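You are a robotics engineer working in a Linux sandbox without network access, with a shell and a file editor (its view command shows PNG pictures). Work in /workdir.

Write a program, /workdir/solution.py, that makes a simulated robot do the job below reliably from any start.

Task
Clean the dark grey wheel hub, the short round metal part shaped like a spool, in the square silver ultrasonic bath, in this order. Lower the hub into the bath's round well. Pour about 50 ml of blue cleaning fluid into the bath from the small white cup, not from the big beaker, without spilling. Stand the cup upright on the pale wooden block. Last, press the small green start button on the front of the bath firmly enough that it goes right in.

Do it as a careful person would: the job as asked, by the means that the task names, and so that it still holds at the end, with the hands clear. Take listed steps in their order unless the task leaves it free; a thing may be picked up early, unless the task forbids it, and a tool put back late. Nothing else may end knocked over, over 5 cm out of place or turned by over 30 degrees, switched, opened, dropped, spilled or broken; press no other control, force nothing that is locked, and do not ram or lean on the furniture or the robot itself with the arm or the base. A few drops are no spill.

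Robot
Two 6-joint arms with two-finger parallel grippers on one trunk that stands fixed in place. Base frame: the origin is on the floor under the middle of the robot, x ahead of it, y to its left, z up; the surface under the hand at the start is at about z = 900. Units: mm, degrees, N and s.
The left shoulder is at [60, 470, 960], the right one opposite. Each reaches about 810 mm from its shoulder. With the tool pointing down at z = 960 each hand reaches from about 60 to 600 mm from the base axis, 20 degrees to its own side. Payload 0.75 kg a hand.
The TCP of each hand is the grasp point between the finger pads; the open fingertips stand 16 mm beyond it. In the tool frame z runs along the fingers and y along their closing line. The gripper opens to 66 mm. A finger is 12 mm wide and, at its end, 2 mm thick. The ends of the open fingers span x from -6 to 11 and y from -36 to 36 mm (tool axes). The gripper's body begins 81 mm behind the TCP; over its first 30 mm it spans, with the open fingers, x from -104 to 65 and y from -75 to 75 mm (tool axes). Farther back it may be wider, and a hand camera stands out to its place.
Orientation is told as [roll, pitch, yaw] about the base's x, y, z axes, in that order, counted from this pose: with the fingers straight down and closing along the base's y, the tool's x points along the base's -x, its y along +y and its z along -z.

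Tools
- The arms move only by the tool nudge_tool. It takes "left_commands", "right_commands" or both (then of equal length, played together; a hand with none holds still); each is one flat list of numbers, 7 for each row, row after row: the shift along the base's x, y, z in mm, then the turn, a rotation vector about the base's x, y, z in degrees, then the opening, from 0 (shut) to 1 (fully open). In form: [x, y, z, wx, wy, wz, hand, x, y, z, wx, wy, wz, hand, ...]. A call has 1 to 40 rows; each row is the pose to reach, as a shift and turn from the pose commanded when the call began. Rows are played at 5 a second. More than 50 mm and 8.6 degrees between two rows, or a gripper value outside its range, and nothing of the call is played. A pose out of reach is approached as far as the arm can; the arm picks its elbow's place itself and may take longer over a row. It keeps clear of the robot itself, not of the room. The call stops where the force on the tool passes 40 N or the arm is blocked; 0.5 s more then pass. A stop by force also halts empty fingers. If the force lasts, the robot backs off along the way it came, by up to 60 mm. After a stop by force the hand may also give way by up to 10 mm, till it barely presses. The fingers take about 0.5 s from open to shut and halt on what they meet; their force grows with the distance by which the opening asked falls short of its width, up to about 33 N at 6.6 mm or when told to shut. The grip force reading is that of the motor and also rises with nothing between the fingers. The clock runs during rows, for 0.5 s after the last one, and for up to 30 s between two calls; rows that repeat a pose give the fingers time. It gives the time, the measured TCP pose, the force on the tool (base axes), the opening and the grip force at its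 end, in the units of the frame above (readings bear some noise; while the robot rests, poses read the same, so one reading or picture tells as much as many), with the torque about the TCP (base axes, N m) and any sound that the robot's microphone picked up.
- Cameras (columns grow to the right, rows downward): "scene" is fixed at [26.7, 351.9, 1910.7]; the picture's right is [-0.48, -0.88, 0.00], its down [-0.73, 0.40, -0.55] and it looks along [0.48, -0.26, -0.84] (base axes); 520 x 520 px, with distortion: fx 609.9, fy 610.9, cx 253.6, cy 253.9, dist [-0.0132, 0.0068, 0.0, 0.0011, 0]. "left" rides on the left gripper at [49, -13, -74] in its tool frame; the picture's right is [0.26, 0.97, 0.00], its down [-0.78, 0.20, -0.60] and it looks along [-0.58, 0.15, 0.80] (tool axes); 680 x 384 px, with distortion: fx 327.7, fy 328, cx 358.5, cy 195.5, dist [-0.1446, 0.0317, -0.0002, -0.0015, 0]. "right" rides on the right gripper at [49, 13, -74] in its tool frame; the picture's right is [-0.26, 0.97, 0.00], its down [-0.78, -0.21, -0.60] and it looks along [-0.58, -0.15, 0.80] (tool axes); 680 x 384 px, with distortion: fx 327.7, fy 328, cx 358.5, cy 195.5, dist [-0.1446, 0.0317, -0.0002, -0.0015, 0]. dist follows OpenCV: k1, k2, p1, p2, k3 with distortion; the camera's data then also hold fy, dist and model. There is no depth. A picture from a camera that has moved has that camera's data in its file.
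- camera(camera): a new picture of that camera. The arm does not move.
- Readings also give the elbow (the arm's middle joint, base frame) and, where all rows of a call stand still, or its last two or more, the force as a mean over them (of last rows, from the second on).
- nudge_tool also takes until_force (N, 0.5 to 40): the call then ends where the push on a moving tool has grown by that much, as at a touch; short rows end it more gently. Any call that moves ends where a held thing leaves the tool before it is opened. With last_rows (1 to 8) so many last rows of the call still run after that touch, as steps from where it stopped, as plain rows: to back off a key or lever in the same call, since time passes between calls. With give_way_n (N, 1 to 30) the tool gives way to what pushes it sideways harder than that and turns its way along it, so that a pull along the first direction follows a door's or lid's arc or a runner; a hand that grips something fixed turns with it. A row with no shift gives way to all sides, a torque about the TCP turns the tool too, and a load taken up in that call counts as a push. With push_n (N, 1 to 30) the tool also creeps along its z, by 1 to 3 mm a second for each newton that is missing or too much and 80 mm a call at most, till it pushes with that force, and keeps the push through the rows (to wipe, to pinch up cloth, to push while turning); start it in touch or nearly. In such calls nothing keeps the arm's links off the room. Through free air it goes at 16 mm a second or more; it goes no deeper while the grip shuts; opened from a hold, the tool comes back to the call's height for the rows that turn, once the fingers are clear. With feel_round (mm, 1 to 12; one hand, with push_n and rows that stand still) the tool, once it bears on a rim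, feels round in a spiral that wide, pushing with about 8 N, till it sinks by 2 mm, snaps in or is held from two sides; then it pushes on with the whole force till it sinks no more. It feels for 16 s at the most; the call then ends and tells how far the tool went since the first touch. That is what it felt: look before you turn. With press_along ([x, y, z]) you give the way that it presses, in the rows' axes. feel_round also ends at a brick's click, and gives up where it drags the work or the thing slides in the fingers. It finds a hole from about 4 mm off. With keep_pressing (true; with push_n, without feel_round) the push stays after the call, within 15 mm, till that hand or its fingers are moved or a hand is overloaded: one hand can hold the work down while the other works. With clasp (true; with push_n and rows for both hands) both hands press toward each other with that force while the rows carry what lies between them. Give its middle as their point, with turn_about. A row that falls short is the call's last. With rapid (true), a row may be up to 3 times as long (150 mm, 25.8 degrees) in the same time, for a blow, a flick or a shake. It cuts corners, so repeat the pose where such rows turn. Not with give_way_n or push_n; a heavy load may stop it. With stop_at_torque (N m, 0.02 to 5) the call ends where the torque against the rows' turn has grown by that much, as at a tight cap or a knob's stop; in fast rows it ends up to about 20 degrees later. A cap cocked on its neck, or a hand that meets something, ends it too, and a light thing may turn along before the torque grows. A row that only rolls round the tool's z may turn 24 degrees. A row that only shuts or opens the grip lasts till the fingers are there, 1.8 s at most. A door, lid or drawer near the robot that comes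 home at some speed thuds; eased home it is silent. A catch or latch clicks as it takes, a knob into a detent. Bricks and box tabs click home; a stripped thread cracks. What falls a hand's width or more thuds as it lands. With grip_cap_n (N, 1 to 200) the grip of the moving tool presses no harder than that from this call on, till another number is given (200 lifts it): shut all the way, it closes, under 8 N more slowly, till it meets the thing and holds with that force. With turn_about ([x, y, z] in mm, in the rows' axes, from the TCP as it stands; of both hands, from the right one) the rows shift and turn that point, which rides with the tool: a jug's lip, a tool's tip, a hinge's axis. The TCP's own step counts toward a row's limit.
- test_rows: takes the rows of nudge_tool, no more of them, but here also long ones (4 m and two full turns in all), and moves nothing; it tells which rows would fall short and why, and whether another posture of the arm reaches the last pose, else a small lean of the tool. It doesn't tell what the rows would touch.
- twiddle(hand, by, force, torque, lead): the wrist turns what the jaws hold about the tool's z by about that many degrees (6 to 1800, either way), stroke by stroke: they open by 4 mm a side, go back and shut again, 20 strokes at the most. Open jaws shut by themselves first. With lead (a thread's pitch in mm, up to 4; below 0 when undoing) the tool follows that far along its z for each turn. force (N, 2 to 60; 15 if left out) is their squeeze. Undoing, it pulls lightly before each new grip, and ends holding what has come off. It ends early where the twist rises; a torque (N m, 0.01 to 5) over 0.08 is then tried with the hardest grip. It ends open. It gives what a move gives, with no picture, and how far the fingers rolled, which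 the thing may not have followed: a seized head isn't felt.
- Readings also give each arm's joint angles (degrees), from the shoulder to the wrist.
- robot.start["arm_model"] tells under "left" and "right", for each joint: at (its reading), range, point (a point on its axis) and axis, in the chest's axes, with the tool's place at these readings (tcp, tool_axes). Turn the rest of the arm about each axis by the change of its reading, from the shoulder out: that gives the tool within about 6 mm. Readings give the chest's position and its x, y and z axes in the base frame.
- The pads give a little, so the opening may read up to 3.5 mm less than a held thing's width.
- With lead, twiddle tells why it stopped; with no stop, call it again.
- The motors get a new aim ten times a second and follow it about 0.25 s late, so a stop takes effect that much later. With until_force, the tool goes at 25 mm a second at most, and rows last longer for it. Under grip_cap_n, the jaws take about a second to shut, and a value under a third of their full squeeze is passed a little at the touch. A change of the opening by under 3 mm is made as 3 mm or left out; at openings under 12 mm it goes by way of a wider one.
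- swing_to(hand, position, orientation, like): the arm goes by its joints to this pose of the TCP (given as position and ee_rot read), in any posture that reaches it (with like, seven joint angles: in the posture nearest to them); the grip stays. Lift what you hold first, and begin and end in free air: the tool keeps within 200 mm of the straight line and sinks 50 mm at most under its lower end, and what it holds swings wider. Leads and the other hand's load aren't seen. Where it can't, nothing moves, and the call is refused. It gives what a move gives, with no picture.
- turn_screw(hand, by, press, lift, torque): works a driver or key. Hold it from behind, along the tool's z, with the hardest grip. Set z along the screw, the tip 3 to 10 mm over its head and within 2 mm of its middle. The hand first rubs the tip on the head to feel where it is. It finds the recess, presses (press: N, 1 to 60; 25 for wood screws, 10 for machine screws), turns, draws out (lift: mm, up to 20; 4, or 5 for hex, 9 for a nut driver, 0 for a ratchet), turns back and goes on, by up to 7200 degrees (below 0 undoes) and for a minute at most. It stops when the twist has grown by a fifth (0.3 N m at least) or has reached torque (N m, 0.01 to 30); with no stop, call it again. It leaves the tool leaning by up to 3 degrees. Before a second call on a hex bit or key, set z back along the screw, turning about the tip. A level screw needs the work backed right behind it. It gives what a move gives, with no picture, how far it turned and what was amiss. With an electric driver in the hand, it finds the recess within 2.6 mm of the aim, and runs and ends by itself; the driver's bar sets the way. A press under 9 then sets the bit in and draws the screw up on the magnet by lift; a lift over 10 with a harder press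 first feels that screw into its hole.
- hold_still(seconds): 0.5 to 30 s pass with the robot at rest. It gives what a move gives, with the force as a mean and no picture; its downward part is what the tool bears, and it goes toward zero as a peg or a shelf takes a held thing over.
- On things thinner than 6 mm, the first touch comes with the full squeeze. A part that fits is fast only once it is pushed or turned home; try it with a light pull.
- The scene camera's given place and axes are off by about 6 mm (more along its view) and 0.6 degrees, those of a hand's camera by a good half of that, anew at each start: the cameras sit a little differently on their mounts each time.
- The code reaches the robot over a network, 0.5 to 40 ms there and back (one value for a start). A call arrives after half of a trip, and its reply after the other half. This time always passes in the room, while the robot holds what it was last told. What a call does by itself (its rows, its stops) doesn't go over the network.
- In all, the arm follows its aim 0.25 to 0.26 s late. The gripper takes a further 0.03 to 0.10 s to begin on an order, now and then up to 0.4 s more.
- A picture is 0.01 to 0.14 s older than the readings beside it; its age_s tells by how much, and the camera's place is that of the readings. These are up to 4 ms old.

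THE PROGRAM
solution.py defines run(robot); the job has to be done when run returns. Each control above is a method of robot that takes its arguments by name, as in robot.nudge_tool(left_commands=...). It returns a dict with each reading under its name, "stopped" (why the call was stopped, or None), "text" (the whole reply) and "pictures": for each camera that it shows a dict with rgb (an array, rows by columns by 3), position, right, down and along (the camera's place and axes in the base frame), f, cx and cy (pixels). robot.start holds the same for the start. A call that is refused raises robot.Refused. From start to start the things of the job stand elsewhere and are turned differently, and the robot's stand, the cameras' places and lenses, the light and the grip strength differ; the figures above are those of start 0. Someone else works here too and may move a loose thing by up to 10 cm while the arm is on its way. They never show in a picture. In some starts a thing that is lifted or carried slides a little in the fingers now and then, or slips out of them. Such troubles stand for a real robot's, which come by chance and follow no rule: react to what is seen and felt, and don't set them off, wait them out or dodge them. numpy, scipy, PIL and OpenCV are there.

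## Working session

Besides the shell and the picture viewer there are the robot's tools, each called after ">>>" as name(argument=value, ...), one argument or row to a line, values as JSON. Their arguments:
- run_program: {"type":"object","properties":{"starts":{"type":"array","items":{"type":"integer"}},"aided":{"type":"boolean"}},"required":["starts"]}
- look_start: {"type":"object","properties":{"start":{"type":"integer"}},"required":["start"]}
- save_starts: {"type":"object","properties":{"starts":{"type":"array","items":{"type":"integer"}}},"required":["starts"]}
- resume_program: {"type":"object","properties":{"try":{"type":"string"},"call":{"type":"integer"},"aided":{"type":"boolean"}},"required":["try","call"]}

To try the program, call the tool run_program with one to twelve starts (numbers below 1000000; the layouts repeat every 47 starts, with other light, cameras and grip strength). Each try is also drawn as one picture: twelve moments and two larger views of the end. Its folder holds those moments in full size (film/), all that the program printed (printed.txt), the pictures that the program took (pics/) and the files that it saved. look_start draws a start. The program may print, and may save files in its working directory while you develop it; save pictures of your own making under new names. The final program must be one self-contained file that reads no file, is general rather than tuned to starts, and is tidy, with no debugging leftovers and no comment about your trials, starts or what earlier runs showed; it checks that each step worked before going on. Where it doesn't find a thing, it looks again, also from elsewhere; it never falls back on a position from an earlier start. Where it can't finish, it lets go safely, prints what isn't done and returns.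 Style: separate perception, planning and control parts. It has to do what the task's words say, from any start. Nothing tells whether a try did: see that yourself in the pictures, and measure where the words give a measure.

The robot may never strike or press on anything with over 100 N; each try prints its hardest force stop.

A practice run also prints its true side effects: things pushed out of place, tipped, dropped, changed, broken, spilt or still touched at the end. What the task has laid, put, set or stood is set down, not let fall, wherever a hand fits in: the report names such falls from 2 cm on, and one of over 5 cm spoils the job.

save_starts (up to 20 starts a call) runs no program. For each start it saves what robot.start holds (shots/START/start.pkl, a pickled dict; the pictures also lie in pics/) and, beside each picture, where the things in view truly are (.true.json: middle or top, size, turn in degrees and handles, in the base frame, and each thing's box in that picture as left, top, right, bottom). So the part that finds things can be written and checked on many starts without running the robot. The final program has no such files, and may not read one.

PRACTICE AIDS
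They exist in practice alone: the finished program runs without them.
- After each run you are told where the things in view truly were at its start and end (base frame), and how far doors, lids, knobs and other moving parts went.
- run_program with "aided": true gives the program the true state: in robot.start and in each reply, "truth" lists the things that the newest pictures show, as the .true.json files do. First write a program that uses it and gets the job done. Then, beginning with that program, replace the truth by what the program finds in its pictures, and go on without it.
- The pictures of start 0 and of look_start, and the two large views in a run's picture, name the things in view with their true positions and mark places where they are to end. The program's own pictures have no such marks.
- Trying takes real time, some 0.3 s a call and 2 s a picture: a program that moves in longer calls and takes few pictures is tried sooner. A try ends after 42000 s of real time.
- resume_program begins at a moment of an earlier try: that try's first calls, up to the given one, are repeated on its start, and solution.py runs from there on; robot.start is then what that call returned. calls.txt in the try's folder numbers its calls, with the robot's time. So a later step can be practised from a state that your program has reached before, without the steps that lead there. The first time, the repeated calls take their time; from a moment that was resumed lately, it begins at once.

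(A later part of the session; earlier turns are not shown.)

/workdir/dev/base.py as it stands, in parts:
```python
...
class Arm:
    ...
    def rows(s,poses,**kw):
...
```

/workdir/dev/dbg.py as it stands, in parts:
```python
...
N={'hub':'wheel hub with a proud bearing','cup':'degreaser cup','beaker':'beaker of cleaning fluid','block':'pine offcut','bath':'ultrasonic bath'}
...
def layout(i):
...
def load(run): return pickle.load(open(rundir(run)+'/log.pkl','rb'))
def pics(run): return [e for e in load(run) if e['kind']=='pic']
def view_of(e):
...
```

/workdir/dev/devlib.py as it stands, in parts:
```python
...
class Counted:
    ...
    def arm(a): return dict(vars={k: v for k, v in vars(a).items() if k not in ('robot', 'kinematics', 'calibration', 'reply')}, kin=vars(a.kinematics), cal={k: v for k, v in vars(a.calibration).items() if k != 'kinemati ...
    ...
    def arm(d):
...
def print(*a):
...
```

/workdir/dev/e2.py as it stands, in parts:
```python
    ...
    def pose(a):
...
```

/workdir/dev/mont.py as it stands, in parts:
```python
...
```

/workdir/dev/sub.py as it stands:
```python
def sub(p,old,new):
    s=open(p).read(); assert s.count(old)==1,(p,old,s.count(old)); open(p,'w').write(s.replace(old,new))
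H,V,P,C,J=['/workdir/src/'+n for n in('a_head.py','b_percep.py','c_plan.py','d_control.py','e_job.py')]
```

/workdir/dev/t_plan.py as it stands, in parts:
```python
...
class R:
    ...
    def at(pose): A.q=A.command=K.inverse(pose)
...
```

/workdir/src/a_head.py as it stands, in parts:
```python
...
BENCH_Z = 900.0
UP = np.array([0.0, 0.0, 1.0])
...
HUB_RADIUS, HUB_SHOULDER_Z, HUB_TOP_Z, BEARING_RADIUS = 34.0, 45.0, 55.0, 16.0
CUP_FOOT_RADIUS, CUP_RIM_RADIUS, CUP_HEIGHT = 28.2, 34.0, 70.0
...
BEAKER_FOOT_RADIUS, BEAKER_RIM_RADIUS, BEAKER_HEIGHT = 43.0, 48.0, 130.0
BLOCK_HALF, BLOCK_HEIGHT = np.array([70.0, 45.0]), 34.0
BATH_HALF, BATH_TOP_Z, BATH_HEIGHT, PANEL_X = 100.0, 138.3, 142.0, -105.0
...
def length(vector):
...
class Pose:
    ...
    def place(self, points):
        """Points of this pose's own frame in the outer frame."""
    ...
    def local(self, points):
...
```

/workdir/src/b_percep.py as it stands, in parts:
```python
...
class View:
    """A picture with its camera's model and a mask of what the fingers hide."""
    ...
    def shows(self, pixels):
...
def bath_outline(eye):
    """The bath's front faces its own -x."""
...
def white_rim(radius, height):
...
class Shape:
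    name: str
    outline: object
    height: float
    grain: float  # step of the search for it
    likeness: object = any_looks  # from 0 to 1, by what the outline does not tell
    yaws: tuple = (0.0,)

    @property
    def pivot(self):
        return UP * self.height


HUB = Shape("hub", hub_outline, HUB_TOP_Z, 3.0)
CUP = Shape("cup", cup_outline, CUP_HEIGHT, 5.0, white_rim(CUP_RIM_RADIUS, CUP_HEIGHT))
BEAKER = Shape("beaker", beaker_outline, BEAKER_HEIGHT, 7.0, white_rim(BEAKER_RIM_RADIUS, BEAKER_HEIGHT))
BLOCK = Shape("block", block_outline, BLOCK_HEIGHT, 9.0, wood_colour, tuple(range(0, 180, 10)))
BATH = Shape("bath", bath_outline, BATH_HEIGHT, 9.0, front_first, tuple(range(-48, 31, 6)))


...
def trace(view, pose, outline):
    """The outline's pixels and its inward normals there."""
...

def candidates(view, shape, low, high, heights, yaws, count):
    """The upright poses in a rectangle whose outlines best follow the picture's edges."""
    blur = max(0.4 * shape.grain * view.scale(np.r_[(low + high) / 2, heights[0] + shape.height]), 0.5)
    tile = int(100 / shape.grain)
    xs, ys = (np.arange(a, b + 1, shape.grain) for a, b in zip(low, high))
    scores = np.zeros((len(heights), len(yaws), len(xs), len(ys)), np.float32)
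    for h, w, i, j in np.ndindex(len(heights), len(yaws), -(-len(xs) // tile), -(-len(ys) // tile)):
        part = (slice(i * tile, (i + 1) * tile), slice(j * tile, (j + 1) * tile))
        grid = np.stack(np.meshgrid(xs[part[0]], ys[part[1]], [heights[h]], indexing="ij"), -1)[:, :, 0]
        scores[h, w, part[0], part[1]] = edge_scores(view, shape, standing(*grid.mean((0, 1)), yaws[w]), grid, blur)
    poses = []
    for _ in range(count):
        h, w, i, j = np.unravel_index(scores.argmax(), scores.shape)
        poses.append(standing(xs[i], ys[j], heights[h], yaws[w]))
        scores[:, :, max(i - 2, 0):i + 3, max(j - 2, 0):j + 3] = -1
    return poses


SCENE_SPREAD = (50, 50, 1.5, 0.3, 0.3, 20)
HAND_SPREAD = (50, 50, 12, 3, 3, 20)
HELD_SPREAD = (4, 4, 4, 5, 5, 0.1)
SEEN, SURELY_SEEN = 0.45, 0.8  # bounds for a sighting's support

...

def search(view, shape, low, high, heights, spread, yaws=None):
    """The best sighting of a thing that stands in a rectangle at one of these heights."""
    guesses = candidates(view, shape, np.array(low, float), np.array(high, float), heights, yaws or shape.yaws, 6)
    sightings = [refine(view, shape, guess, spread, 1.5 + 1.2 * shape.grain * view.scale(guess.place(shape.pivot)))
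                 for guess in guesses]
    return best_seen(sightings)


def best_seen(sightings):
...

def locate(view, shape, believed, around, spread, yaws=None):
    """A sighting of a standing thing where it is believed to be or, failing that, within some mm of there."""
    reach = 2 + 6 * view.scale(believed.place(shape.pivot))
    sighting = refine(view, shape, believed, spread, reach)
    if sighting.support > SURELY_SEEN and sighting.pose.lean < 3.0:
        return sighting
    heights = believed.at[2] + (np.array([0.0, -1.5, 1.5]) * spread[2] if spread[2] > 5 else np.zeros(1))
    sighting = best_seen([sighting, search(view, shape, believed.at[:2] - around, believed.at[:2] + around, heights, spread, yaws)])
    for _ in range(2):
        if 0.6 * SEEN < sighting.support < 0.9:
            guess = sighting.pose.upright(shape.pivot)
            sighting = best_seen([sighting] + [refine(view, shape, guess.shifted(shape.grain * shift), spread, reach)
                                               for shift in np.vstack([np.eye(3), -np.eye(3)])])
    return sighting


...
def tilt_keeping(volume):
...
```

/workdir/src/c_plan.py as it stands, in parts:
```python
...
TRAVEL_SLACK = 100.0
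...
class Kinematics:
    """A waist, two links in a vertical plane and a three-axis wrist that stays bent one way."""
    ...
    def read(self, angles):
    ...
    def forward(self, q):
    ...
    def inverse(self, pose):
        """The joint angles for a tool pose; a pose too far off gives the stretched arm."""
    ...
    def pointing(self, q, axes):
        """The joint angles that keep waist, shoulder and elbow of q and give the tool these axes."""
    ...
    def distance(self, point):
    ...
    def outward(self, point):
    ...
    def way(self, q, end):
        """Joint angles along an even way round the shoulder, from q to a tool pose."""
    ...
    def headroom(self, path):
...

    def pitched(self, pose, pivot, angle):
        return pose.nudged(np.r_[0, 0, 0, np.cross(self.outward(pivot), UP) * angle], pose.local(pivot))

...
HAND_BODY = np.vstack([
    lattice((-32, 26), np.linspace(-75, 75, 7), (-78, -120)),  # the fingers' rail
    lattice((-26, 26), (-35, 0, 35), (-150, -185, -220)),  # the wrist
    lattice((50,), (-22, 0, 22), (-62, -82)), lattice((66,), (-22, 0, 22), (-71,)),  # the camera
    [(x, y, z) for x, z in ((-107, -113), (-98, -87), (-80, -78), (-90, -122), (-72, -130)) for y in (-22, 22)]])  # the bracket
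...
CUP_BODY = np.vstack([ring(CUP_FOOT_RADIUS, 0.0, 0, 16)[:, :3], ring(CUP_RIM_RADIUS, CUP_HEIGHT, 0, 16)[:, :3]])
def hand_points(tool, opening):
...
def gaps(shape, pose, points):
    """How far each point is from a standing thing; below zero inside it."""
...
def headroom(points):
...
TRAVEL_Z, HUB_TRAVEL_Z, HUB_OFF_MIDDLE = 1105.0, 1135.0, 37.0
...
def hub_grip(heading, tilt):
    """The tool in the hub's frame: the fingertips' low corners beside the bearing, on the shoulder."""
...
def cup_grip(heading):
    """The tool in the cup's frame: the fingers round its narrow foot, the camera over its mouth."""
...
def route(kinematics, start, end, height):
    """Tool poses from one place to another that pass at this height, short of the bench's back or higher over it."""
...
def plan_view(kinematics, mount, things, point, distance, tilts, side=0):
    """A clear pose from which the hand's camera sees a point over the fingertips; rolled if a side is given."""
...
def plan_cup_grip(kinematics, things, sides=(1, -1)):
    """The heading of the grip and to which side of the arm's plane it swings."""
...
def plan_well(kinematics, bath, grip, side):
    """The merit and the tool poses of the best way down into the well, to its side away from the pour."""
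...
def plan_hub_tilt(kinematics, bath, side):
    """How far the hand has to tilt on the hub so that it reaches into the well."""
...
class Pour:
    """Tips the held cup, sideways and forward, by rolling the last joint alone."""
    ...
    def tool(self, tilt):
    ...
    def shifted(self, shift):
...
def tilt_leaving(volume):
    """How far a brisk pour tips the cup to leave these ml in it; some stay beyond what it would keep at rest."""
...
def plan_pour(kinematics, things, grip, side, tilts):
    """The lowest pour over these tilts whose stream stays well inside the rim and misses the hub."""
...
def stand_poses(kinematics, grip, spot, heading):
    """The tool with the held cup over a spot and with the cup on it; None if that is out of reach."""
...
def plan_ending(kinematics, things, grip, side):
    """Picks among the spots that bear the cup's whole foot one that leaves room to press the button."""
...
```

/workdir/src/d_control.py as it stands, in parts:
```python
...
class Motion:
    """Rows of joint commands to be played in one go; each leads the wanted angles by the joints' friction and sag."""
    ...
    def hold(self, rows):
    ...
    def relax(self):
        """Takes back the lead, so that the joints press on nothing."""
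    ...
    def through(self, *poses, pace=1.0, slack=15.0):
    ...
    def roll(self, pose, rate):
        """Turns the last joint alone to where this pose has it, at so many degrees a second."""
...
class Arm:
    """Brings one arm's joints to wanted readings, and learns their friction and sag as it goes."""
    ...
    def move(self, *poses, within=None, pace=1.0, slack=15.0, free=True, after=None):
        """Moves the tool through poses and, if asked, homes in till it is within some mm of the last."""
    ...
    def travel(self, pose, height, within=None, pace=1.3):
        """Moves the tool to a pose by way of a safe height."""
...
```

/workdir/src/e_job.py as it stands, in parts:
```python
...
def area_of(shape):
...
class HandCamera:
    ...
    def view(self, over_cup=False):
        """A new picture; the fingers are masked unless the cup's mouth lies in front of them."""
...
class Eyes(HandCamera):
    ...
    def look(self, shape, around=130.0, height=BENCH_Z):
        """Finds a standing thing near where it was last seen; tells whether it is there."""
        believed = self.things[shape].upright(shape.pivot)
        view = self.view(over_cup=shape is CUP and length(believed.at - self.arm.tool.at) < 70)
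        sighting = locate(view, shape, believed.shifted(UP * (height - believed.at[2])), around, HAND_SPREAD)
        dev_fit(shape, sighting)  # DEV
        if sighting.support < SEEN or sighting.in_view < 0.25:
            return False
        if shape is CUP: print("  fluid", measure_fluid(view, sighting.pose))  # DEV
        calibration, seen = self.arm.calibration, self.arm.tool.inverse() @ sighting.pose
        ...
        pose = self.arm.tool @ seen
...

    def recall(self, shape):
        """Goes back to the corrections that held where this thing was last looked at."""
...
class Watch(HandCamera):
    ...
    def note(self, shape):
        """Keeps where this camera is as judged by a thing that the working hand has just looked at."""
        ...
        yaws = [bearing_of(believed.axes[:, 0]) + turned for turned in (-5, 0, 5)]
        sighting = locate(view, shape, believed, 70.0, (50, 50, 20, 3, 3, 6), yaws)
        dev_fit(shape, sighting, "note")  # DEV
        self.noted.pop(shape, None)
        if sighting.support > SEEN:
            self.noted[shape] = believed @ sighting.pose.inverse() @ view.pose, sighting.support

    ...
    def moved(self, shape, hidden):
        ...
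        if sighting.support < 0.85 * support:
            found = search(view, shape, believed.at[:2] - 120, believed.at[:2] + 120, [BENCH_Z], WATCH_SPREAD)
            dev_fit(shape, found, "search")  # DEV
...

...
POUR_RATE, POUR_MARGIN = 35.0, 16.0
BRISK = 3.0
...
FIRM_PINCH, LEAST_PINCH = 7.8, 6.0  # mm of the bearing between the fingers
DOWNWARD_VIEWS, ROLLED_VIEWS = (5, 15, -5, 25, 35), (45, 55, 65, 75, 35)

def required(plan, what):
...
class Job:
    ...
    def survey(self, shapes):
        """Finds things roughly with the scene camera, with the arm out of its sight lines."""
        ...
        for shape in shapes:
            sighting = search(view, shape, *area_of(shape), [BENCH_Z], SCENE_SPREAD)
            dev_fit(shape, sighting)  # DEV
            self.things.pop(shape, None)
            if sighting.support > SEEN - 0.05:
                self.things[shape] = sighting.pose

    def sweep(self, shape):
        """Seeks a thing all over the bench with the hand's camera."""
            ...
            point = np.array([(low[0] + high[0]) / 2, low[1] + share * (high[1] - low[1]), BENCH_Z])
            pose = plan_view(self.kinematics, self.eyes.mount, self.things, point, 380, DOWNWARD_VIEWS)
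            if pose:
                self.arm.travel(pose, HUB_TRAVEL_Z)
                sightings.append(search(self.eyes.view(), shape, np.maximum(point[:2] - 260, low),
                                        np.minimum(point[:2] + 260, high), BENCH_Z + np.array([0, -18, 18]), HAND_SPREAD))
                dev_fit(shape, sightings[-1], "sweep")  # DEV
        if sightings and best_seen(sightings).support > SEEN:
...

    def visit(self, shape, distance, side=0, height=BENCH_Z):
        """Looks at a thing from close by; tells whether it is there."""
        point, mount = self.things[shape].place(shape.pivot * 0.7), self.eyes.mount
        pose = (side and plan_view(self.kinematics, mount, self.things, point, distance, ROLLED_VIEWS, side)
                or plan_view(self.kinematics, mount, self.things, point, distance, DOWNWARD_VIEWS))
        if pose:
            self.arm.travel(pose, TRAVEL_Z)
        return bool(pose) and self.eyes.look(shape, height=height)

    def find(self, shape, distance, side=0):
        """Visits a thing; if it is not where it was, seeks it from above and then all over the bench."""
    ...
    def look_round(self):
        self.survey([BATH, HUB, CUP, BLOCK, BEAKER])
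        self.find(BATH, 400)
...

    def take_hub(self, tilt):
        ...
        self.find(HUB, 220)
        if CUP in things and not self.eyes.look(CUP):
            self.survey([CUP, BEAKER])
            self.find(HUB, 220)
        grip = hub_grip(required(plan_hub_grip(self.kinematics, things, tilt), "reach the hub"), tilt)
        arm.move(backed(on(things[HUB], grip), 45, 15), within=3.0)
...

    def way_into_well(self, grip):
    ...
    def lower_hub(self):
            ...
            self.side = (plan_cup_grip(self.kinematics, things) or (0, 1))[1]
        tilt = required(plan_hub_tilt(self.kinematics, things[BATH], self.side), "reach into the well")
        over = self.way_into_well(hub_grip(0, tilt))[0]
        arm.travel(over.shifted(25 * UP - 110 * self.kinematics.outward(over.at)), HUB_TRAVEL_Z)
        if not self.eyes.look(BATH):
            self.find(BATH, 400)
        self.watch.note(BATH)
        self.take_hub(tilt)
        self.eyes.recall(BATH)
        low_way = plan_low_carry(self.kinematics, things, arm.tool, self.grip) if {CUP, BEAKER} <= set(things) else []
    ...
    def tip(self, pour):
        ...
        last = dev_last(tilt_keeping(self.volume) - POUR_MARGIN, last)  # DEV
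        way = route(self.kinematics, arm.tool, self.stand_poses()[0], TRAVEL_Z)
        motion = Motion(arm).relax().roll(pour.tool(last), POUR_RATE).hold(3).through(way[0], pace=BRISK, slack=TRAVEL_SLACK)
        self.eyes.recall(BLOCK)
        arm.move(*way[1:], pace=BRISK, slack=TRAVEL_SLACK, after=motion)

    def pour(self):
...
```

```bash
cd /workdir && cat > /tmp/t2.py <<'EOF'
exec(open('/workdir/dev/dbg.py').read())
e=pics('24.27')[4]; mount=Pose(*e['tool']).inverse()@Pose(*e['pose']); v=view_of(e)
for i in (0,1,6,8,17,26,27,14):
    s0,th=layout(i); K=Kinematics(s0,'left'); side=plan_cup_grip(K,th)[1]; b=th[BATH]; tilt=plan_hub_tilt(K,b,side); way=plan_well(K,b,hub_grip(0,tilt),side)[1]; over=way[0]
    print(i,'down',K.inverse(way[-1]).round(0))
    for p in (over.shifted(25*UP-110*K.outward(over.at)),plan_view(K,mount,th,b.place(.7*BATH.pivot),280,(25,30,20)),plan_view(K,mount,th,b.place(.7*BATH.pivot),280,(20,25,30))):
        v.pose=p@mount; o=bath_outline(b.local(v.pose.at)); print('    ',K.inverse(p).round(0),b.local(p.at).round(0),len(o),v.shows(trace(v,b,o)[0]).mean().round(2))
EOF
python3 /tmp/t2.py; grep -h "p[34] left bath" runs/023_*/out.txt | cut -c1-140
```

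```text
0 down [-19.  39.  44.  11.  58. -18.]
     [-22.   3.  76.  13.  64. -20.] [-207.  -17.  262.] 188 0.55
     [-20.  18.  61.   1.  71.  -3.] [-153.  -32.  209.] 189 0.6
     [-20.  18.  61.   1.  71.  -3.] [-153.  -32.  209.] 189 0.6
1 down [-22.  25.  62.   6.  68. -15.]
     [-27.  -5.  85.  10.  64. -22.] [-111.   45.  261.] 193 0.39
     [-27.  -3.  86.   2.  73.  -4.] [-142.   35.  223.] 191 0.54
     [-27.   3.  75.   1.  83.  -3.] [-131.   30.  235.] 192 0.54
6 down [-39.  50.  23.   0.  70.  -0.]
     [-36.  10.  70.  -2.  51.   3.] [-137.   61.  262.] 190 0.41
     [-39.  20.  58.   1.  72.  -3.] [-150.   42.  209.] 189 0.5
     [-39.  20.  58.   1.  72.  -3.] [-150.   42.  209.] 189 0.5
8 down [-22.  37.  43.  -6.  76.  14.]
     [-17.   3.  75.  -9.  65.  21.] [-120.    6.  261.] 193 0.45
     [-24.   4.  76.   1.  74.  -3.] [-145.  -15.  223.] 191 0.6
     [-24.  11.  63.   1.  85.  -3.] [-134.  -15.  235.] 193 0.6
17 down [-27.  49.  24.  -0.  71.  -0.]
     [-29.   9.  70.   1.  56.  -2.] [-142.   85.  262.] 196 0.49
     [-31.  20.  58.   1.  72.  -3.] [-143.   62.  209.] 189 0.56
     [-31.  20.  58.   1.  72.  -3.] [-143.   62.  209.] 189 0.56
26 down [-26.  46.  32.  11.  64. -16.]
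     [-29.   7.  72.  14.  59. -21.] [-187.   -0.  262.] 189 0.56
     [-27.  22.  56.   1.  73.  -3.] [-155.  -20.  209.] 189 0.6
     [-27.  22.  56.   1.  73.  -3.] [-155.  -20.  209.] 189 0.6
27 down [-30.  48.  25.   9.  71. -15.]
     [-29.   8.  69.   8.  63. -14.] [-161.   73.  262.] 191 0.5
     [-29.  18.  61.   1.  71.  -3.] [-150.   43.  209.] 189 0.5
     [-29.  18.  61.   1.  71.  -3.] [-150.   43.  209.] 189 0.5
14 down [-35.  33.  50.  -6.  73.  15.]
     [-29.  -0.  79. -10.  64.  21.] [-92.  78. 261.] 137 0.76
     [-37.   2.  79.   1.  74.  -3.] [-124.   77.  223.] 197 0.59
     [-36.   8.  67.   1.  84.  -3.] [-116.   69.  235.] 199 0.61
 p4 left bath  at [739.5 270.1 902.1] lean 0.6 sup 0.94 view 0.56 true [727.0, 265.0, 970.0] err [12.  5.  2.]
 p4 left bath  at [708.4 271.9 896.9] lean 0.3 sup 0.94 view 0.48 true [719.0, 267.0, 970.0] err [-11.   5.  -3.]
 p4 left bath  at [671.6 178.5 901.1] lean 0.6 sup 0.90 view 0.53 true [670.0, 187.0, 970.0] err [ 2. -8.  1.]
 p4 left bath  at [699.8 152.9 902.4] lean 0.9 sup 0.91 view 0.55 true [708.0, 172.0, 970.0] err [ -8. -19.   2.]
 p4 left bath  at [725.1 201.3 901.7] lean 0.5 sup 0.90 view 0.57 true [714.0, 202.0, 970.0] err [11. -1.  2.]
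 p4 left bath  at [622.3  33.9 901.7] lean 1.1 sup 0.93 view 0.36 true [627.0, 48.0, 970.0] err [ -5. -14.   2.]
```

```bash
cd /workdir && sed -i 's/for p in (over.*/for p in [plan_view(K,mount,th,b.place([x,0,z]),d,(20,25,30)) for x,z,d in ((-50,90,260),(-70,90,250),(-100,100,230))]:/' /tmp/t2.py && python3 /tmp/t2.py
```

```text
0 down [-19.  39.  44.  11.  58. -18.]
     [-19.  16.  65.   1.  75.  -3.] [-177.  -28.  201.] 188 0.83
     [-19.  20.  57.   1.  84.  -2.] [-179.  -26.  205.] 188 0.87
     [-18.  16.  63.   1.  81.  -2.] [-195.  -23.  201.] 188 0.86
1 down [-22.  25.  62.   6.  68. -15.]
     [-29.  -4.  88.   1.  77.  -3.] [-166.   31.  212.] 190 0.82
     [-29.  -7.  91.   1.  75.  -3.] [-178.   31.  205.] 188 0.81
     [-31.  -9.  95.   1.  74.  -3.] [-193.   30.  201.] 188 0.82
6 down [-39.  50.  23.   0.  70.  -0.]
     [-41.  19.  60.   1.  76.  -2.] [-174.   38.  201.] 188 0.81
     [-41.  16.  65.   1.  74.  -2.] [-186.   37.  195.] 186 0.82
     [-42.  20.  56.   1.  83.  -2.] [-193.   31.  201.] 188 0.82
8 down [-22.  37.  43.  -6.  76.  14.]
     [-24.   3.  79.   1.  78.  -3.] [-169.  -13.  212.] 189 0.89
     [-24.   0.  84.   1.  76.  -3.] [-182.  -12.  205.] 189 0.88
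     [-24.  -3.  88.   1.  75.  -3.] [-197.  -10.  201.] 187 0.86
17 down [-27.  49.  24.  -0.  71.  -0.]
     [-33.  20.  58.   1.  77.  -2.] [-168.   55.  201.] 188 0.8
     [-34.  18.  63.   1.  74.  -2.] [-180.   53.  195.] 187 0.8
     [-35.  22.  53.   1.  84.  -2.] [-187.   44.  201.] 188 0.82
26 down [-26.  46.  32.  11.  64. -16.]
     [-27.  20.  59.   1.  76.  -2.] [-179.  -17.  201.] 187 0.87
     [-27.  16.  65.   1.  74.  -2.] [-191.  -16.  195.] 187 0.88
     [-27.  19.  58.   1.  83.  -2.] [-196.  -14.  201.] 187 0.87
27 down [-30.  48.  25.   9.  71. -15.]
     [-30.  17.  63.   1.  75.  -3.] [-174.   38.  201.] 188 0.81
     [-31.  21.  54.   1.  84.  -2.] [-177.   33.  205.] 188 0.82
     [-32.  18.  60.   1.  82.  -2.] [-192.   31.  201.] 188 0.82
14 down [-35.  33.  50.  -6.  73.  15.]
     [-39.   3.  79.   1.  78.  -3.] [-149.   68.  212.] 196 0.76
     [-41.   1.  82.   1.  76.  -3.] [-161.   66.  205.] 195 0.78
     [-43.  -0.  85.   1.  75.  -3.] [-177.   60.  201.] 194 0.77
```

```bash
cd /workdir && python3 - <<'EOF'
exec(open('/workdir/dev/sub.py').read())
sub(V,"SEEN, SURELY_SEEN = 0.45, 0.8","SEEN, SURELY_SEEN = 0.5, 0.8")
sub(V,'''    height: float
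    grain''','''    height: float
    radius: float  # of a circle within its foot
    grain''')
sub(V,'''HUB = Shape("hub", hub_outline, HUB_TOP_Z, 3.0)
CUP = Shape("cup", cup_outline, CUP_HEIGHT, 5.0, white_rim(CUP_RIM_RADIUS, CUP_HEIGHT))
BEAKER = Shape("beaker", beaker_outline, BEAKER_HEIGHT, 7.0, white_rim(BEAKER_RIM_RADIUS, BEAKER_HEIGHT))
BLOCK = Shape("block", block_outline, BLOCK_HEIGHT, 9.0, wood_colour, tuple(range(0, 180, 10)))
BATH = Shape("bath", bath_outline, BATH_HEIGHT, 9.0, front_first, tuple(range(-48, 31, 6)))
''','''HUB = Shape("hub", hub_outline, HUB_TOP_Z, HUB_RADIUS, 3.0)
CUP = Shape("cup", cup_outline, CUP_HEIGHT, CUP_FOOT_RADIUS, 5.0, white_rim(CUP_RIM_RADIUS, CUP_HEIGHT))
BEAKER = Shape("beaker", beaker_outline, BEAKER_HEIGHT, BEAKER_FOOT_RADIUS, 7.0, white_rim(BEAKER_RIM_RADIUS, BEAKER_HEIGHT))
BLOCK = Shape("block", block_outline, BLOCK_HEIGHT, BLOCK_HALF[1], 9.0, wood_colour, tuple(range(0, 180, 10)))
BATH = Shape("bath", bath_outline, BATH_HEIGHT, BATH_HALF, 9.0, front_first, tuple(range(-48, 31, 6)))
''')
sub(V,'''def candidates(view, shape, low, high, heights, yaws, count):
    """The upright poses in a rectangle whose outlines best follow the picture's edges."""''','''def candidates(view, shape, low, high, heights, yaws, things):
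    """The upright poses in a rectangle, clear of the other known things, whose outlines best follow the picture's edges."""''')
sub(V,'''    poses = []
    for _ in range(count):
''','''    for other, pose in things.items():
        if other is not shape and abs(pose.at[2] - heights[0]) < 25:
            scores[:, :, np.hypot(xs[:, None] - pose.at[0], ys - pose.at[1]) < 0.8 * (shape.radius + other.radius)] = -1
    poses = []
    for _ in range(6):
''')
sub(V,'''def search(view, shape, low, high, heights, spread, yaws=None):''','''def search(view, shape, things, low, high, heights, spread, yaws=None):''')
sub(V,"heights, yaws or shape.yaws, 6)","heights, yaws or shape.yaws, things)")
sub(V,"def locate(view, shape, believed, around, spread, yaws=None):","def locate(view, shape, things, believed, around, spread, yaws=None):")
sub(V,'''    sighting = best_seen([sighting, search(view, shape, believed.at[:2] - around, believed.at[:2] + around, heights, spread, yaws)])
''','''    low, high = believed.at[:2] - around, believed.at[:2] + around
    sighting = best_seen([sighting, search(view, shape, things, low, high, heights, spread, yaws)])
''')
sub(J,"locate(view, shape, believed.shifted(","locate(view, shape, self.things, believed.shifted(")
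sub(J,"locate(view, shape, believed, 70.0","locate(view, shape, self.things, believed, 70.0")
sub(J,"search(view, shape, believed.at[:2] - 120","search(view, shape, self.things, believed.at[:2] - 120")
sub(J,"search(view, shape, *area_of(shape)","search(view, shape, self.things, *area_of(shape)")
sub(J,"if sighting.support > SEEN - 0.05:","if sighting.support > SEEN:")
sub(J,'''                sightings.append(search(self.eyes.view(), shape, np.maximum(point[:2] - 260, low),
                                        np.minimum(point[:2] + 260, high), BENCH_Z + np.array([0, -18, 18]), HAND_SPREAD))
''','''                corners, heights = np.clip([point[:2] - 260, point[:2] + 260], low, high), BENCH_Z + np.array([0, -18, 18])
                sightings.append(search(self.eyes.view(), shape, self.things, *corners, heights, HAND_SPREAD))
''')
sub(J,"self.survey([BATH, HUB, CUP, BLOCK, BEAKER])","self.survey([BATH, BEAKER, CUP, HUB, BLOCK])")
EOF
cat > dev/t_scene.py <<'EOF'
exec(open('/workdir/dev/dbg.py').read())
def one(tag,v,T):
    o=tag; t0=time.time(); th={}
    for sh in (BATH,BEAKER,CUP,HUB,BLOCK):
        s=search(v,sh,th,*area_of(sh),[BENCH_Z],SCENE_SPREAD); t=T.get(N[sh.name]); e=s.pose.at[:2]-t['centre'][:2] if t else [999,999]
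        if s.support>SEEN: th[sh]=s.pose
        o+=' | %s %4d %.2f%s'%(sh.name[:3],length(e),s.support,'*' if length(e)>45 else ' ')
    if '*' in o: print(o,'%.1fs'%(time.time()-t0))
for run in sys.argv[1:]:
    if run=='shots':
        for i in range(40):
            one('%2d'%i,View(pickle.load(open(f'/workdir/shots/{i}/start.pkl','rb'))['pictures']['scene']),{t['name']:t for c in('scene','left') for t in json.load(open(f'/workdir/shots/{i}/pics/000_{c}.true.json'))['things']})
    else:
        for d in sorted(glob.glob('/workdir/runs/%03d_start*'%int(run))):
            for k,e in enumerate(pics(d)):
                if e['camera']=='scene': one(d[-11:]+':%d'%k,view_of(e),{t['name']:t for t in e['truth']})
EOF
python3 dev/t_scene.py shots 23 24; python3 dev/track.py 17 18 20 21 22 | grep " p"
```

```text
 2 | bat   41 0.51  | bea  141 0.41* | cup   44 0.89  | hub   38 0.68  | blo   40 0.77  2.1s
 3 | bat    9 0.90  | bea  118 0.38* | cup    9 0.90  | hub    7 0.73  | blo   10 0.93  2.1s
 5 | bat   14 0.82  | bea  136 0.36* | cup   13 0.90  | hub   10 0.73  | blo   11 0.87  2.1s
 7 | bat   15 0.75  | bea  149 0.40* | cup   14 0.90  | hub   14 0.69  | blo   17 0.88  2.1s
 8 | bat    9 0.64  | bea  583 0.40* | cup   13 0.90  | hub   13 0.69  | blo   16 0.94  2.1s
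 9 | bat   15 0.75  | bea  155 0.42* | cup   14 0.87  | hub   14 0.75  | blo   12 0.95  2.1s
11 | bat    3 0.76  | bea  101 0.27* | cup    4 0.92  | hub    3 0.79  | blo    3 0.97  2.1s
12 | bat   20 0.73  | bea  215 0.37* | cup   19 0.93  | hub   16 0.74  | blo   17 0.85  2.1s
13 | bat    9 0.77  | bea  247 0.33* | cup   10 0.95  | hub   11 0.67  | blo   10 0.94  2.2s
19 | bat    5 0.72  | bea  236 0.40* | cup    8 0.85  | hub    8 0.78  | blo   10 0.86  2.1s
20 | bat    9 0.80  | bea  308 0.41* | cup    9 0.88  | hub    6 0.71  | blo   11 0.90  2.0s
21 | bat   20 0.67  | bea  704 0.39* | cup   19 0.78  | hub   15 0.75  | blo  198 0.59* 2.0s
22 | bat   11 0.53  | bea  196 0.34* | cup   10 0.82  | hub    9 0.76  | blo   10 0.80  2.1s
23 | bat   24 0.76  | bea  139 0.34* | cup   24 0.95  | hub   19 0.74  | blo   24 0.88  2.1s
27 | bat    1 0.91  | bea  773 0.33* | cup    1 0.79  | hub    2 0.77  | blo    2 0.84  2.1s
28 | bat   10 0.59  | bea  271 0.45* | cup    7 0.83  | hub    7 0.70  | blo    8 0.99  2.1s
29 | bat   31 0.54  | bea  156 0.45* | cup   13 0.88  | hub   11 0.73  | blo    6 0.96  2.1s
32 | bat   19 0.85  | bea  200 0.37* | cup   15 0.92  | hub   15 0.77  | blo   13 1.00  2.1s
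35 | bat   10 0.91  | bea  176 0.35* | cup   12 0.85  | hub   12 0.41  | blo   12 0.85  2.0s
/023_start2:0 | bat   38 0.55  | bea  169 0.45* | cup   44 0.90  | hub   37 0.64  | blo   40 0.80  2.0s
023_start22:0 | bat   11 0.57  | bea  196 0.31* | cup   10 0.82  | hub    9 0.78  | blo   10 0.79  2.0s
023_start22:3 | bat   10 0.58  | bea  196 0.34* | cup   10 0.83  | hub    9 0.77  | blo   10 0.83  2.0s
/023_start7:0 | bat   14 0.76  | bea  224 0.41* | cup   14 0.89  | hub   13 0.74  | blo   17 0.90  2.0s
/023_start7:3 | bat   12 0.72  | bea  287 0.32* | cup   14 0.92  | hub   13 0.74  | blo   16 0.92  2.0s
024_start23:0 | bat   23 0.78  | bea 1412 0.88* | cup   24 0.95  | hub   19 0.72  | blo   24 0.88  2.4s
024_start24:8 | bat   15 0.66  | bea   14 0.95  | cup  185 0.42* | hub    8 0.61  | blo   38 0.31  2.2s
024_start24:24 | bat   14 0.61  | bea   14 0.94  | cup  411 0.49* | hub  323 0.43* | blo   36 0.31  2.4s
024_start24:31 | bat   15 0.60  | bea   14 0.92  | cup  388 0.49* | hub  318 0.44* | blo   37 0.31  2.2s
024_start28:0 | bat   10 0.88  | bea  244 0.40* | cup    7 0.63  | hub    7 0.72  | blo    8 0.99  2.5s
024_start28:2 | bat   10 0.89  | bea  271 0.44* | cup    7 0.64  | hub    7 0.69  | blo    8 0.99  2.6s
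021_start9 ne offcut p32-33 t12-12 [-104.  -46.]
```

```bash
cd /workdir && python3 - <<'EOF'
exec(open('/workdir/dev/sub.py').read())
sub(J,'''        if CUP in things and not self.eyes.look(CUP):
            self.survey([CUP, BEAKER])
            self.find(HUB, 220)
''','''        if not (CUP in things and self.eyes.look(CUP)):
            self.find(CUP, 260)
            self.find(HUB, 220)
''')
sub(J,'''        tilt = required(plan_hub_tilt(self.kinematics, things[BATH], self.side), "reach into the well")
        over = self.way_into_well(hub_grip(0, tilt))[0]
        arm.travel(over.shifted(25 * UP - 110 * self.kinematics.outward(over.at)), HUB_TRAVEL_Z)
        if not self.eyes.look(BATH):
            self.find(BATH, 400)
        self.watch.note(BATH)
        self.take_hub(tilt)
''','''        if not (self.turn_to(things[BATH].place([-50.0, 0.0, 90.0]), 260, WELL_VIEWS) and self.eyes.look(BATH)):
            self.find(BATH, 400)
        self.watch.note(BATH)
        self.take_hub(required(plan_hub_tilt(self.kinematics, things[BATH], self.side), "reach into the well"))
''')
sub(J,'''    def visit(self, shape, distance, side=0, height=BENCH_Z):
        """Looks at a thing from close by; tells whether it is there."""
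        point, mount = self.things[shape].place(shape.pivot * 0.7), self.eyes.mount
        pose = (side and plan_view(self.kinematics, mount, self.things, point, distance, ROLLED_VIEWS, side)
                or plan_view(self.kinematics, mount, self.things, point, distance, DOWNWARD_VIEWS))
        if pose:
            self.arm.travel(pose, TRAVEL_Z)
        return bool(pose) and self.eyes.look(shape, height=height)
''','''    def visit(self, shape, distance, side=0, height=BENCH_Z):
        """Looks at a thing from close by; tells whether it is there."""
        point = self.things[shape].place(shape.pivot * 0.7)
        turned = side and self.turn_to(point, distance, ROLLED_VIEWS, side) or self.turn_to(point, distance, DOWNWARD_VIEWS)
        return turned and self.eyes.look(shape, height=height)
''')
sub(J,'''    def sweep(self, shape):''','''    def turn_to(self, point, distance, tilts, side=0):
        """Brings the hand's camera to see a point; tells whether there is a way to."""
        pose = plan_view(self.kinematics, self.eyes.mount, self.things, point, distance, tilts, side)
        if pose:
            self.arm.travel(pose, TRAVEL_Z)
        return pose is not None

    def sweep(self, shape):''')
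sub(J,'''            pose = plan_view(self.kinematics, self.eyes.mount, self.things, point, 380, DOWNWARD_VIEWS)
            if pose:
                self.arm.travel(pose, HUB_TRAVEL_Z)
''','''            if self.turn_to(point, 380, DOWNWARD_VIEWS):
''')
sub(J,"DOWNWARD_VIEWS, ROLLED_VIEWS = (5, 15, -5, 25, 35), (45, 55, 65, 75, 35)","DOWNWARD_VIEWS, ROLLED_VIEWS, WELL_VIEWS = (5, 15, -5, 25, 35), (45, 55, 65, 75, 35), (20, 25, 30)  # tilts of the hand")
sub(J,'''        way = route(self.kinematics, arm.tool, self.stand_poses()[0], TRAVEL_Z)
        motion = Motion(arm).relax().roll(pour.tool(last), POUR_RATE).hold(3).through(way[0], pace=BRISK, slack=TRAVEL_SLACK)
        self.eyes.recall(BLOCK)
        arm.move(*way[1:], pace=BRISK, slack=TRAVEL_SLACK, after=motion)
''','''        righted = self.kinematics.lifted(arm.tool, max(HUB_TRAVEL_Z - arm.tool.at[2], 0.0))
        motion = Motion(arm).relax().roll(pour.tool(last), POUR_RATE).hold(3).through(righted, pace=BRISK)
        self.eyes.recall(BLOCK)
        arm.move(*route(self.kinematics, motion.tool, self.stand_poses()[0], TRAVEL_Z), pace=BRISK, slack=TRAVEL_SLACK, after=motion)
''')
sub(P,'''    def pitched(self, pose, pivot, angle):''','''    def lifted(self, pose, rise):
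        """The pose raised by the shoulder, with the elbow still and the tool's axes kept."""
        q = self.inverse(pose)
        q[1] -= math.degrees(rise / self.distance(pose.place(-self.hand * UP)))
        return self.forward(self.pointing(q, pose.axes))

    def pitched(self, pose, pivot, angle):''')
EOF
cat dev/t_plan.py; cat > dev/t_pour.py <<'EOF'
exec(open('/workdir/dev/dbg.py').read())
class R:
    def __init__(s,st): s.start=st
for a in sys.argv[1:]:
    i=int(a.rstrip('v')); s0,th=layout(i); A=Arm(R(s0),'left'); K=A.kinematics; A.false_forces=[45]*9
    h,side=plan_cup_grip(K,th); g=cup_grip(h); del th[CUP]; tilt=plan_hub_tilt(K,th[BATH],side); hg=hub_grip(0,tilt); th[HUB]=plan_well(K,th[BATH],hg,side)[1][-1]@hg.inverse()
    first,last=tilt_keeping(75),tilt_leaving(25); t0=time.time(); pour=plan_pour(K,th,g,side,[first-16,first-3,(first+last)/2,last+1]); t1=time.time(); end=plan_ending(K,th,g,side); t2=time.time()
    A.q=A.command=K.inverse(pour.tool(first-16)); pour=Pour(A.tool,g,side)
    m=Motion(A).relax().roll(pour.tool(last),35).hold(3); n0=len(m.rows); m.through(K.lifted(A.tool,max(HUB_TRAVEL_Z-A.tool.at[2],0)),pace=3); n1=len(m.rows)
    m.through(*route(K,m.tool,stand_poses(K,g,end.spot,end.heading)[0],TRAVEL_Z),pace=3,slack=100)
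    Ps=[K.forward(r[:6]) for r in m.rows[n1:]]
    print(i,'plan %.1f %.1f'%(t1-t0,t2-t1),'rows',n0,n1-n0,len(m.rows)-n1,'head %.0f'%min(headroom(p.place(HAND_BODY)) for p in Ps),'hand %.0f'%min(gaps(BATH,th[BATH],hand_points(p,58)).min() for p in Ps),'cup %.0f'%min(gaps(BATH,th[BATH],(p@g.inverse()).place(CUP_BODY)).min() for p in Ps),'lean %.0f'%max((p@g.inverse()).lean for p in Ps),flush=True)
    if 'v' in a:
        for r in m.rows[n0:]: p=K.forward(r[:6]); print('    ',r[:6].round(1),p.at.round(0),round((p@g.inverse()).lean))
EOF
python3 dev/t_pour.py 27v 0 1 6 13 17 26 30 34 2 22
```

```text
exec(open('/workdir/dev/dbg.py').read())
class R:
    def __init__(s,st): s.start=st
for i in map(int,sys.argv[1:]):
    s0,th=layout(i); A=Arm(R(s0),'left'); K=A.kinematics; A.false_forces=[50]*9; t0=time.time(); th[BATH]=th[BATH].shifted(2.5*th[BATH].axes[:,0])
    def at(pose): A.q=A.command=K.inverse(pose)
    side=plan_cup_grip(K,th)[1]
    tilt=plan_hub_tilt(K,th[BATH],side); g=hub_grip(0,tilt); val,way=plan_well(K,th[BATH],g,side); hub=way[-1]@g.inverse()
    at(way[0]); m=Motion(A).through(*way[1:],pace=.8,slack=20)
    o=f'{i:2d} side {side:2d} tilt {tilt} b{K.bend(way[-1]):.0f} ln{hub.lean:.0f}-{(way[0]@g.inverse()).lean:.0f} room {min(gaps(BATH,th[BATH],hand_points(q,HUB_OPENING)).min() for q in way):.0f} {len(m.rows)}'
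    th[HUB]=hub.upright(); del th[CUP]; g=cup_grip(0)
    V=60 if i%2 else 95; first,last=tilt_keeping(V),tilt_keeping(V-55.5)
    p=plan_pour(K,th,g,side,[first-16,first-3,(first+last)/2,last+1]); t1=time.time(); en=plan_ending(K,th,g,side); t2=time.time()
    if p is None or en is None: print(o,'pour',p is not None,'stand',en is not None); continue
    over,down=stand_poses(K,g,en.spot,en.heading); th[CUP]=standing(*en.spot); up=before_pour(K,p)
    at(p.tool(first-16)); m=Motion(A).relax().roll(p.tool(last),35).hold(3); n0=len(m.rows)
    w=route(K,p.tool(first-16),over,1105); m.through(w[0],pace=3,slack=100).through(*w[1:],pace=3,slack=100)
    def chk(m,body=None,skip=()):
        P=[K.forward(r[:6]) for r in m.rows]; c=min(clearance(arm_points(K,q,60),th,skip) for q in P)
        if body is not None: c=min(c,min(clearance((q@g.inverse()).place(body),th,skip) for q in P))
        return '%d c%.0f z%.0f'%(len(P),c,max(q.at[2] for q in P))
    o+=f' | T{180-p.level.lean:.0f} b{K.bend(p.level):.0f} roll {n0} {chk(m,CUP_BODY,[CUP])}'; N1=len(m.rows)
    at(K.swung(A.home,-30)); at(Pose(np.array([450,100,1105.]),aim(-20*side*0+K.heading(np.array([450,100,0.]))+20*side,45,True))); m2=Motion(A).through(*route(K,A.tool,up,1105),pace=.9,slack=100).through(p.tool(first-16),pace=.5,slack=35); o+=' head %.0f %.0f'%tuple(min(headroom(K.forward(r[:6]).place(HAND_BODY)) for r in mm.rows) for mm in (m2,m))
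    if len(sys.argv)==2:
        for r in m2.rows+m.rows:
            T=K.forward(r[:6]); Hh=T.place(HAND_BODY); k=np.argmin([headroom(h[None]) for h in Hh]); headroom(Hh)<30 and print(r.round(0),T.at.round(0),HAND_BODY[k],Hh[k].round(0))
    at(over); m=Motion(A).through(down.shifted(-5*UP),pace=1,slack=25); o+=f' | {th[BLOCK].local(en.spot)[:2].round(0)} b{K.bend(down):.0f} ln{(down@g.inverse()).lean:.0f}-{(over@g.inverse()).lean:.0f} {len(m.rows)}'; N1+=len(m.rows)
    at(down); m=Motion(A).relax().fingers(66,1).through(withdrawn(K,down),pace=1.5,slack=30); n0=len(m.rows); ready=before_button(th[BATH],en.press)
    m.through(*route(K,m.tool,ready,1075),pace=3,slack=100); N1+=len(m.rows); m.rows=m.rows[n0:]
    o+=f' | {n0}+{chk(m)} h{bearing_of(en.press[:,2])-bearing_of(th[BATH].axes[:,0]):.0f}/{180-ready.lean:.0f} | {N1/5:.1f}s cpu {t2-t1:.1f}'
    print(o,flush=True)
27 plan 1.1 0.3 rows 12 6 29 head 39 hand 65 cup 58 lean 35
     [-23.   45.6  26.5 -22.2  56.7 122.6] [ 674.  141. 1107.] 62
     [-23.   44.1  26.5 -21.9  58.  134.6] [ 667.  144. 1120.] 54
     [-23.   44.1  26.5 -21.9  58.  134.6] [ 667.  144. 1120.] 54
     [-23.   44.1  26.5 -21.9  58.  134.6] [ 667.  144. 1120.] 54
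     [-23.   42.9  27.9 -21.8  58.4 146.8] [ 663.  145. 1123.] 45
     [-23.   41.8  26.1 -21.3  60.2 161.1] [ 657.  148. 1145.] 34
     [-22.9  40.3  26.5 -21.1  61.5 160. ] [ 650.  152. 1155.] 35
     [-22.8  37.2  26.5 -20.5  64.5 158.8] [ 634.  160. 1183.] 35
     [-22.8  34.   26.5 -20.   67.5 157.6] [ 616.  168. 1210.] 35
     [-22.8  32.5  26.5 -19.9  68.9 157.1] [ 608.  171. 1222.] 35
     [-22.8  32.5  26.5 -19.9  68.9 157.1] [ 608.  171. 1222.] 35
     [-22.8  32.5  26.5 -19.9  68.9 157.1] [ 608.  171. 1222.] 35
     [-22.7  33.5  29.7 -20.7  66.  158.5] [ 618.  166. 1197.] 35
     [-22.7  33.5  35.4 -21.8  60.7 160.8] [ 630.  161. 1170.] 35
     [-22.7  33.5  41.2 -23.2  55.4 163.4] [ 638.  158. 1141.] 35
     [-22.6  33.5  43.8 -23.9  53.  164.7] [ 641.  157. 1128.] 35
     [-22.6  33.5  43.8 -23.9  53.  164.7] [ 641.  157. 1128.] 35
     [-22.6  33.5  43.8 -23.9  53.  164.7] [ 641.  157. 1128.] 35
     [-22.6  31.   43.1 -23.   54.9 163.5] [ 631.  163. 1156.] 35
     [-22.6  27.8  43.1 -22.2  57.8 162.1] [ 615.  170. 1182.] 35
     [-22.5  26.3  43.1 -21.9  59.3 161.4] [ 607.  174. 1195.] 35
     [-22.5  26.3  43.1 -21.9  59.3 161.4] [ 607.  174. 1195.] 35
     [-22.5  26.3  43.1 -21.9  59.3 161.4] [ 607.  174. 1195.] 35
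     [-22.5  27.2  46.  -22.9  56.8 162.9] [ 614.  170. 1171.] 35
     [-22.5  27.2  49.  -23.8  54.  164.4] [ 618.  169. 1156.] 35
     [-22.4  27.2  53.4 -25.2  50.  166.7] [ 622.  167. 1133.] 35
     [-23.5  20.5  63.3 -25.9  46.6 169. ] [ 594.  169. 1137.] 34
     [-32.3  19.9  62.  -15.4  49.  163.9] [ 550.  113. 1138.] 27
     [-42.5  19.3  63.4  -4.5  50.9 159. ] [ 493.   58. 1124.] 19
     [-53.   18.7  64.6   6.5  52.6 154.2] [ 429.   10. 1118.] 12
     [-62.7  18.2  66.4  16.4  53.8 149.7] [ 367.  -25. 1112.] 5
     [-69.3  17.7  70.2  23.7  52.3 145.6] [ 323.  -46. 1099.] 0
     [-69.3  19.5  77.9  26.7  44.9 141. ] [ 323.  -48. 1041.] 1
     [-69.3  20.4  82.3  29.3  40.2 137.4] [ 323.  -48. 1012.] 1
     [-69.3  21.4  85.   31.7  37.  134.4] [323. -47. 990.] 1
0 plan 1.0 0.3 rows 12 6 71 head 22 hand 65 cup 55 lean 35
1 plan 1.0 0.3 rows 14 4 19 head 119 hand 56 cup 44 lean 32
6 plan 1.1 0.1 rows 12 6 22 head 86 hand 71 cup 94 lean 35
13 plan 1.1 0.3 rows 12 6 41 head 71 hand 69 cup 57 lean 35
17 plan 1.0 0.2 rows 12 6 28 head 30 hand 58 cup 52 lean 35
26 plan 1.0 0.4 rows 12 6 55 head 25 hand 58 cup 47 lean 35
30 plan 1.1 0.4 rows 12 6 52 head 23 hand 54 cup 53 lean 35
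34 plan 1.0 0.4 rows 12 6 48 head 24 hand 59 cup 49 lean 35
2 plan 1.0 0.3 rows 12 6 18 head 51 hand 58 cup 47 lean 35
22 plan 1.0 0.3 rows 13 7 13 head 113 hand 62 cup 50 lean 35
```

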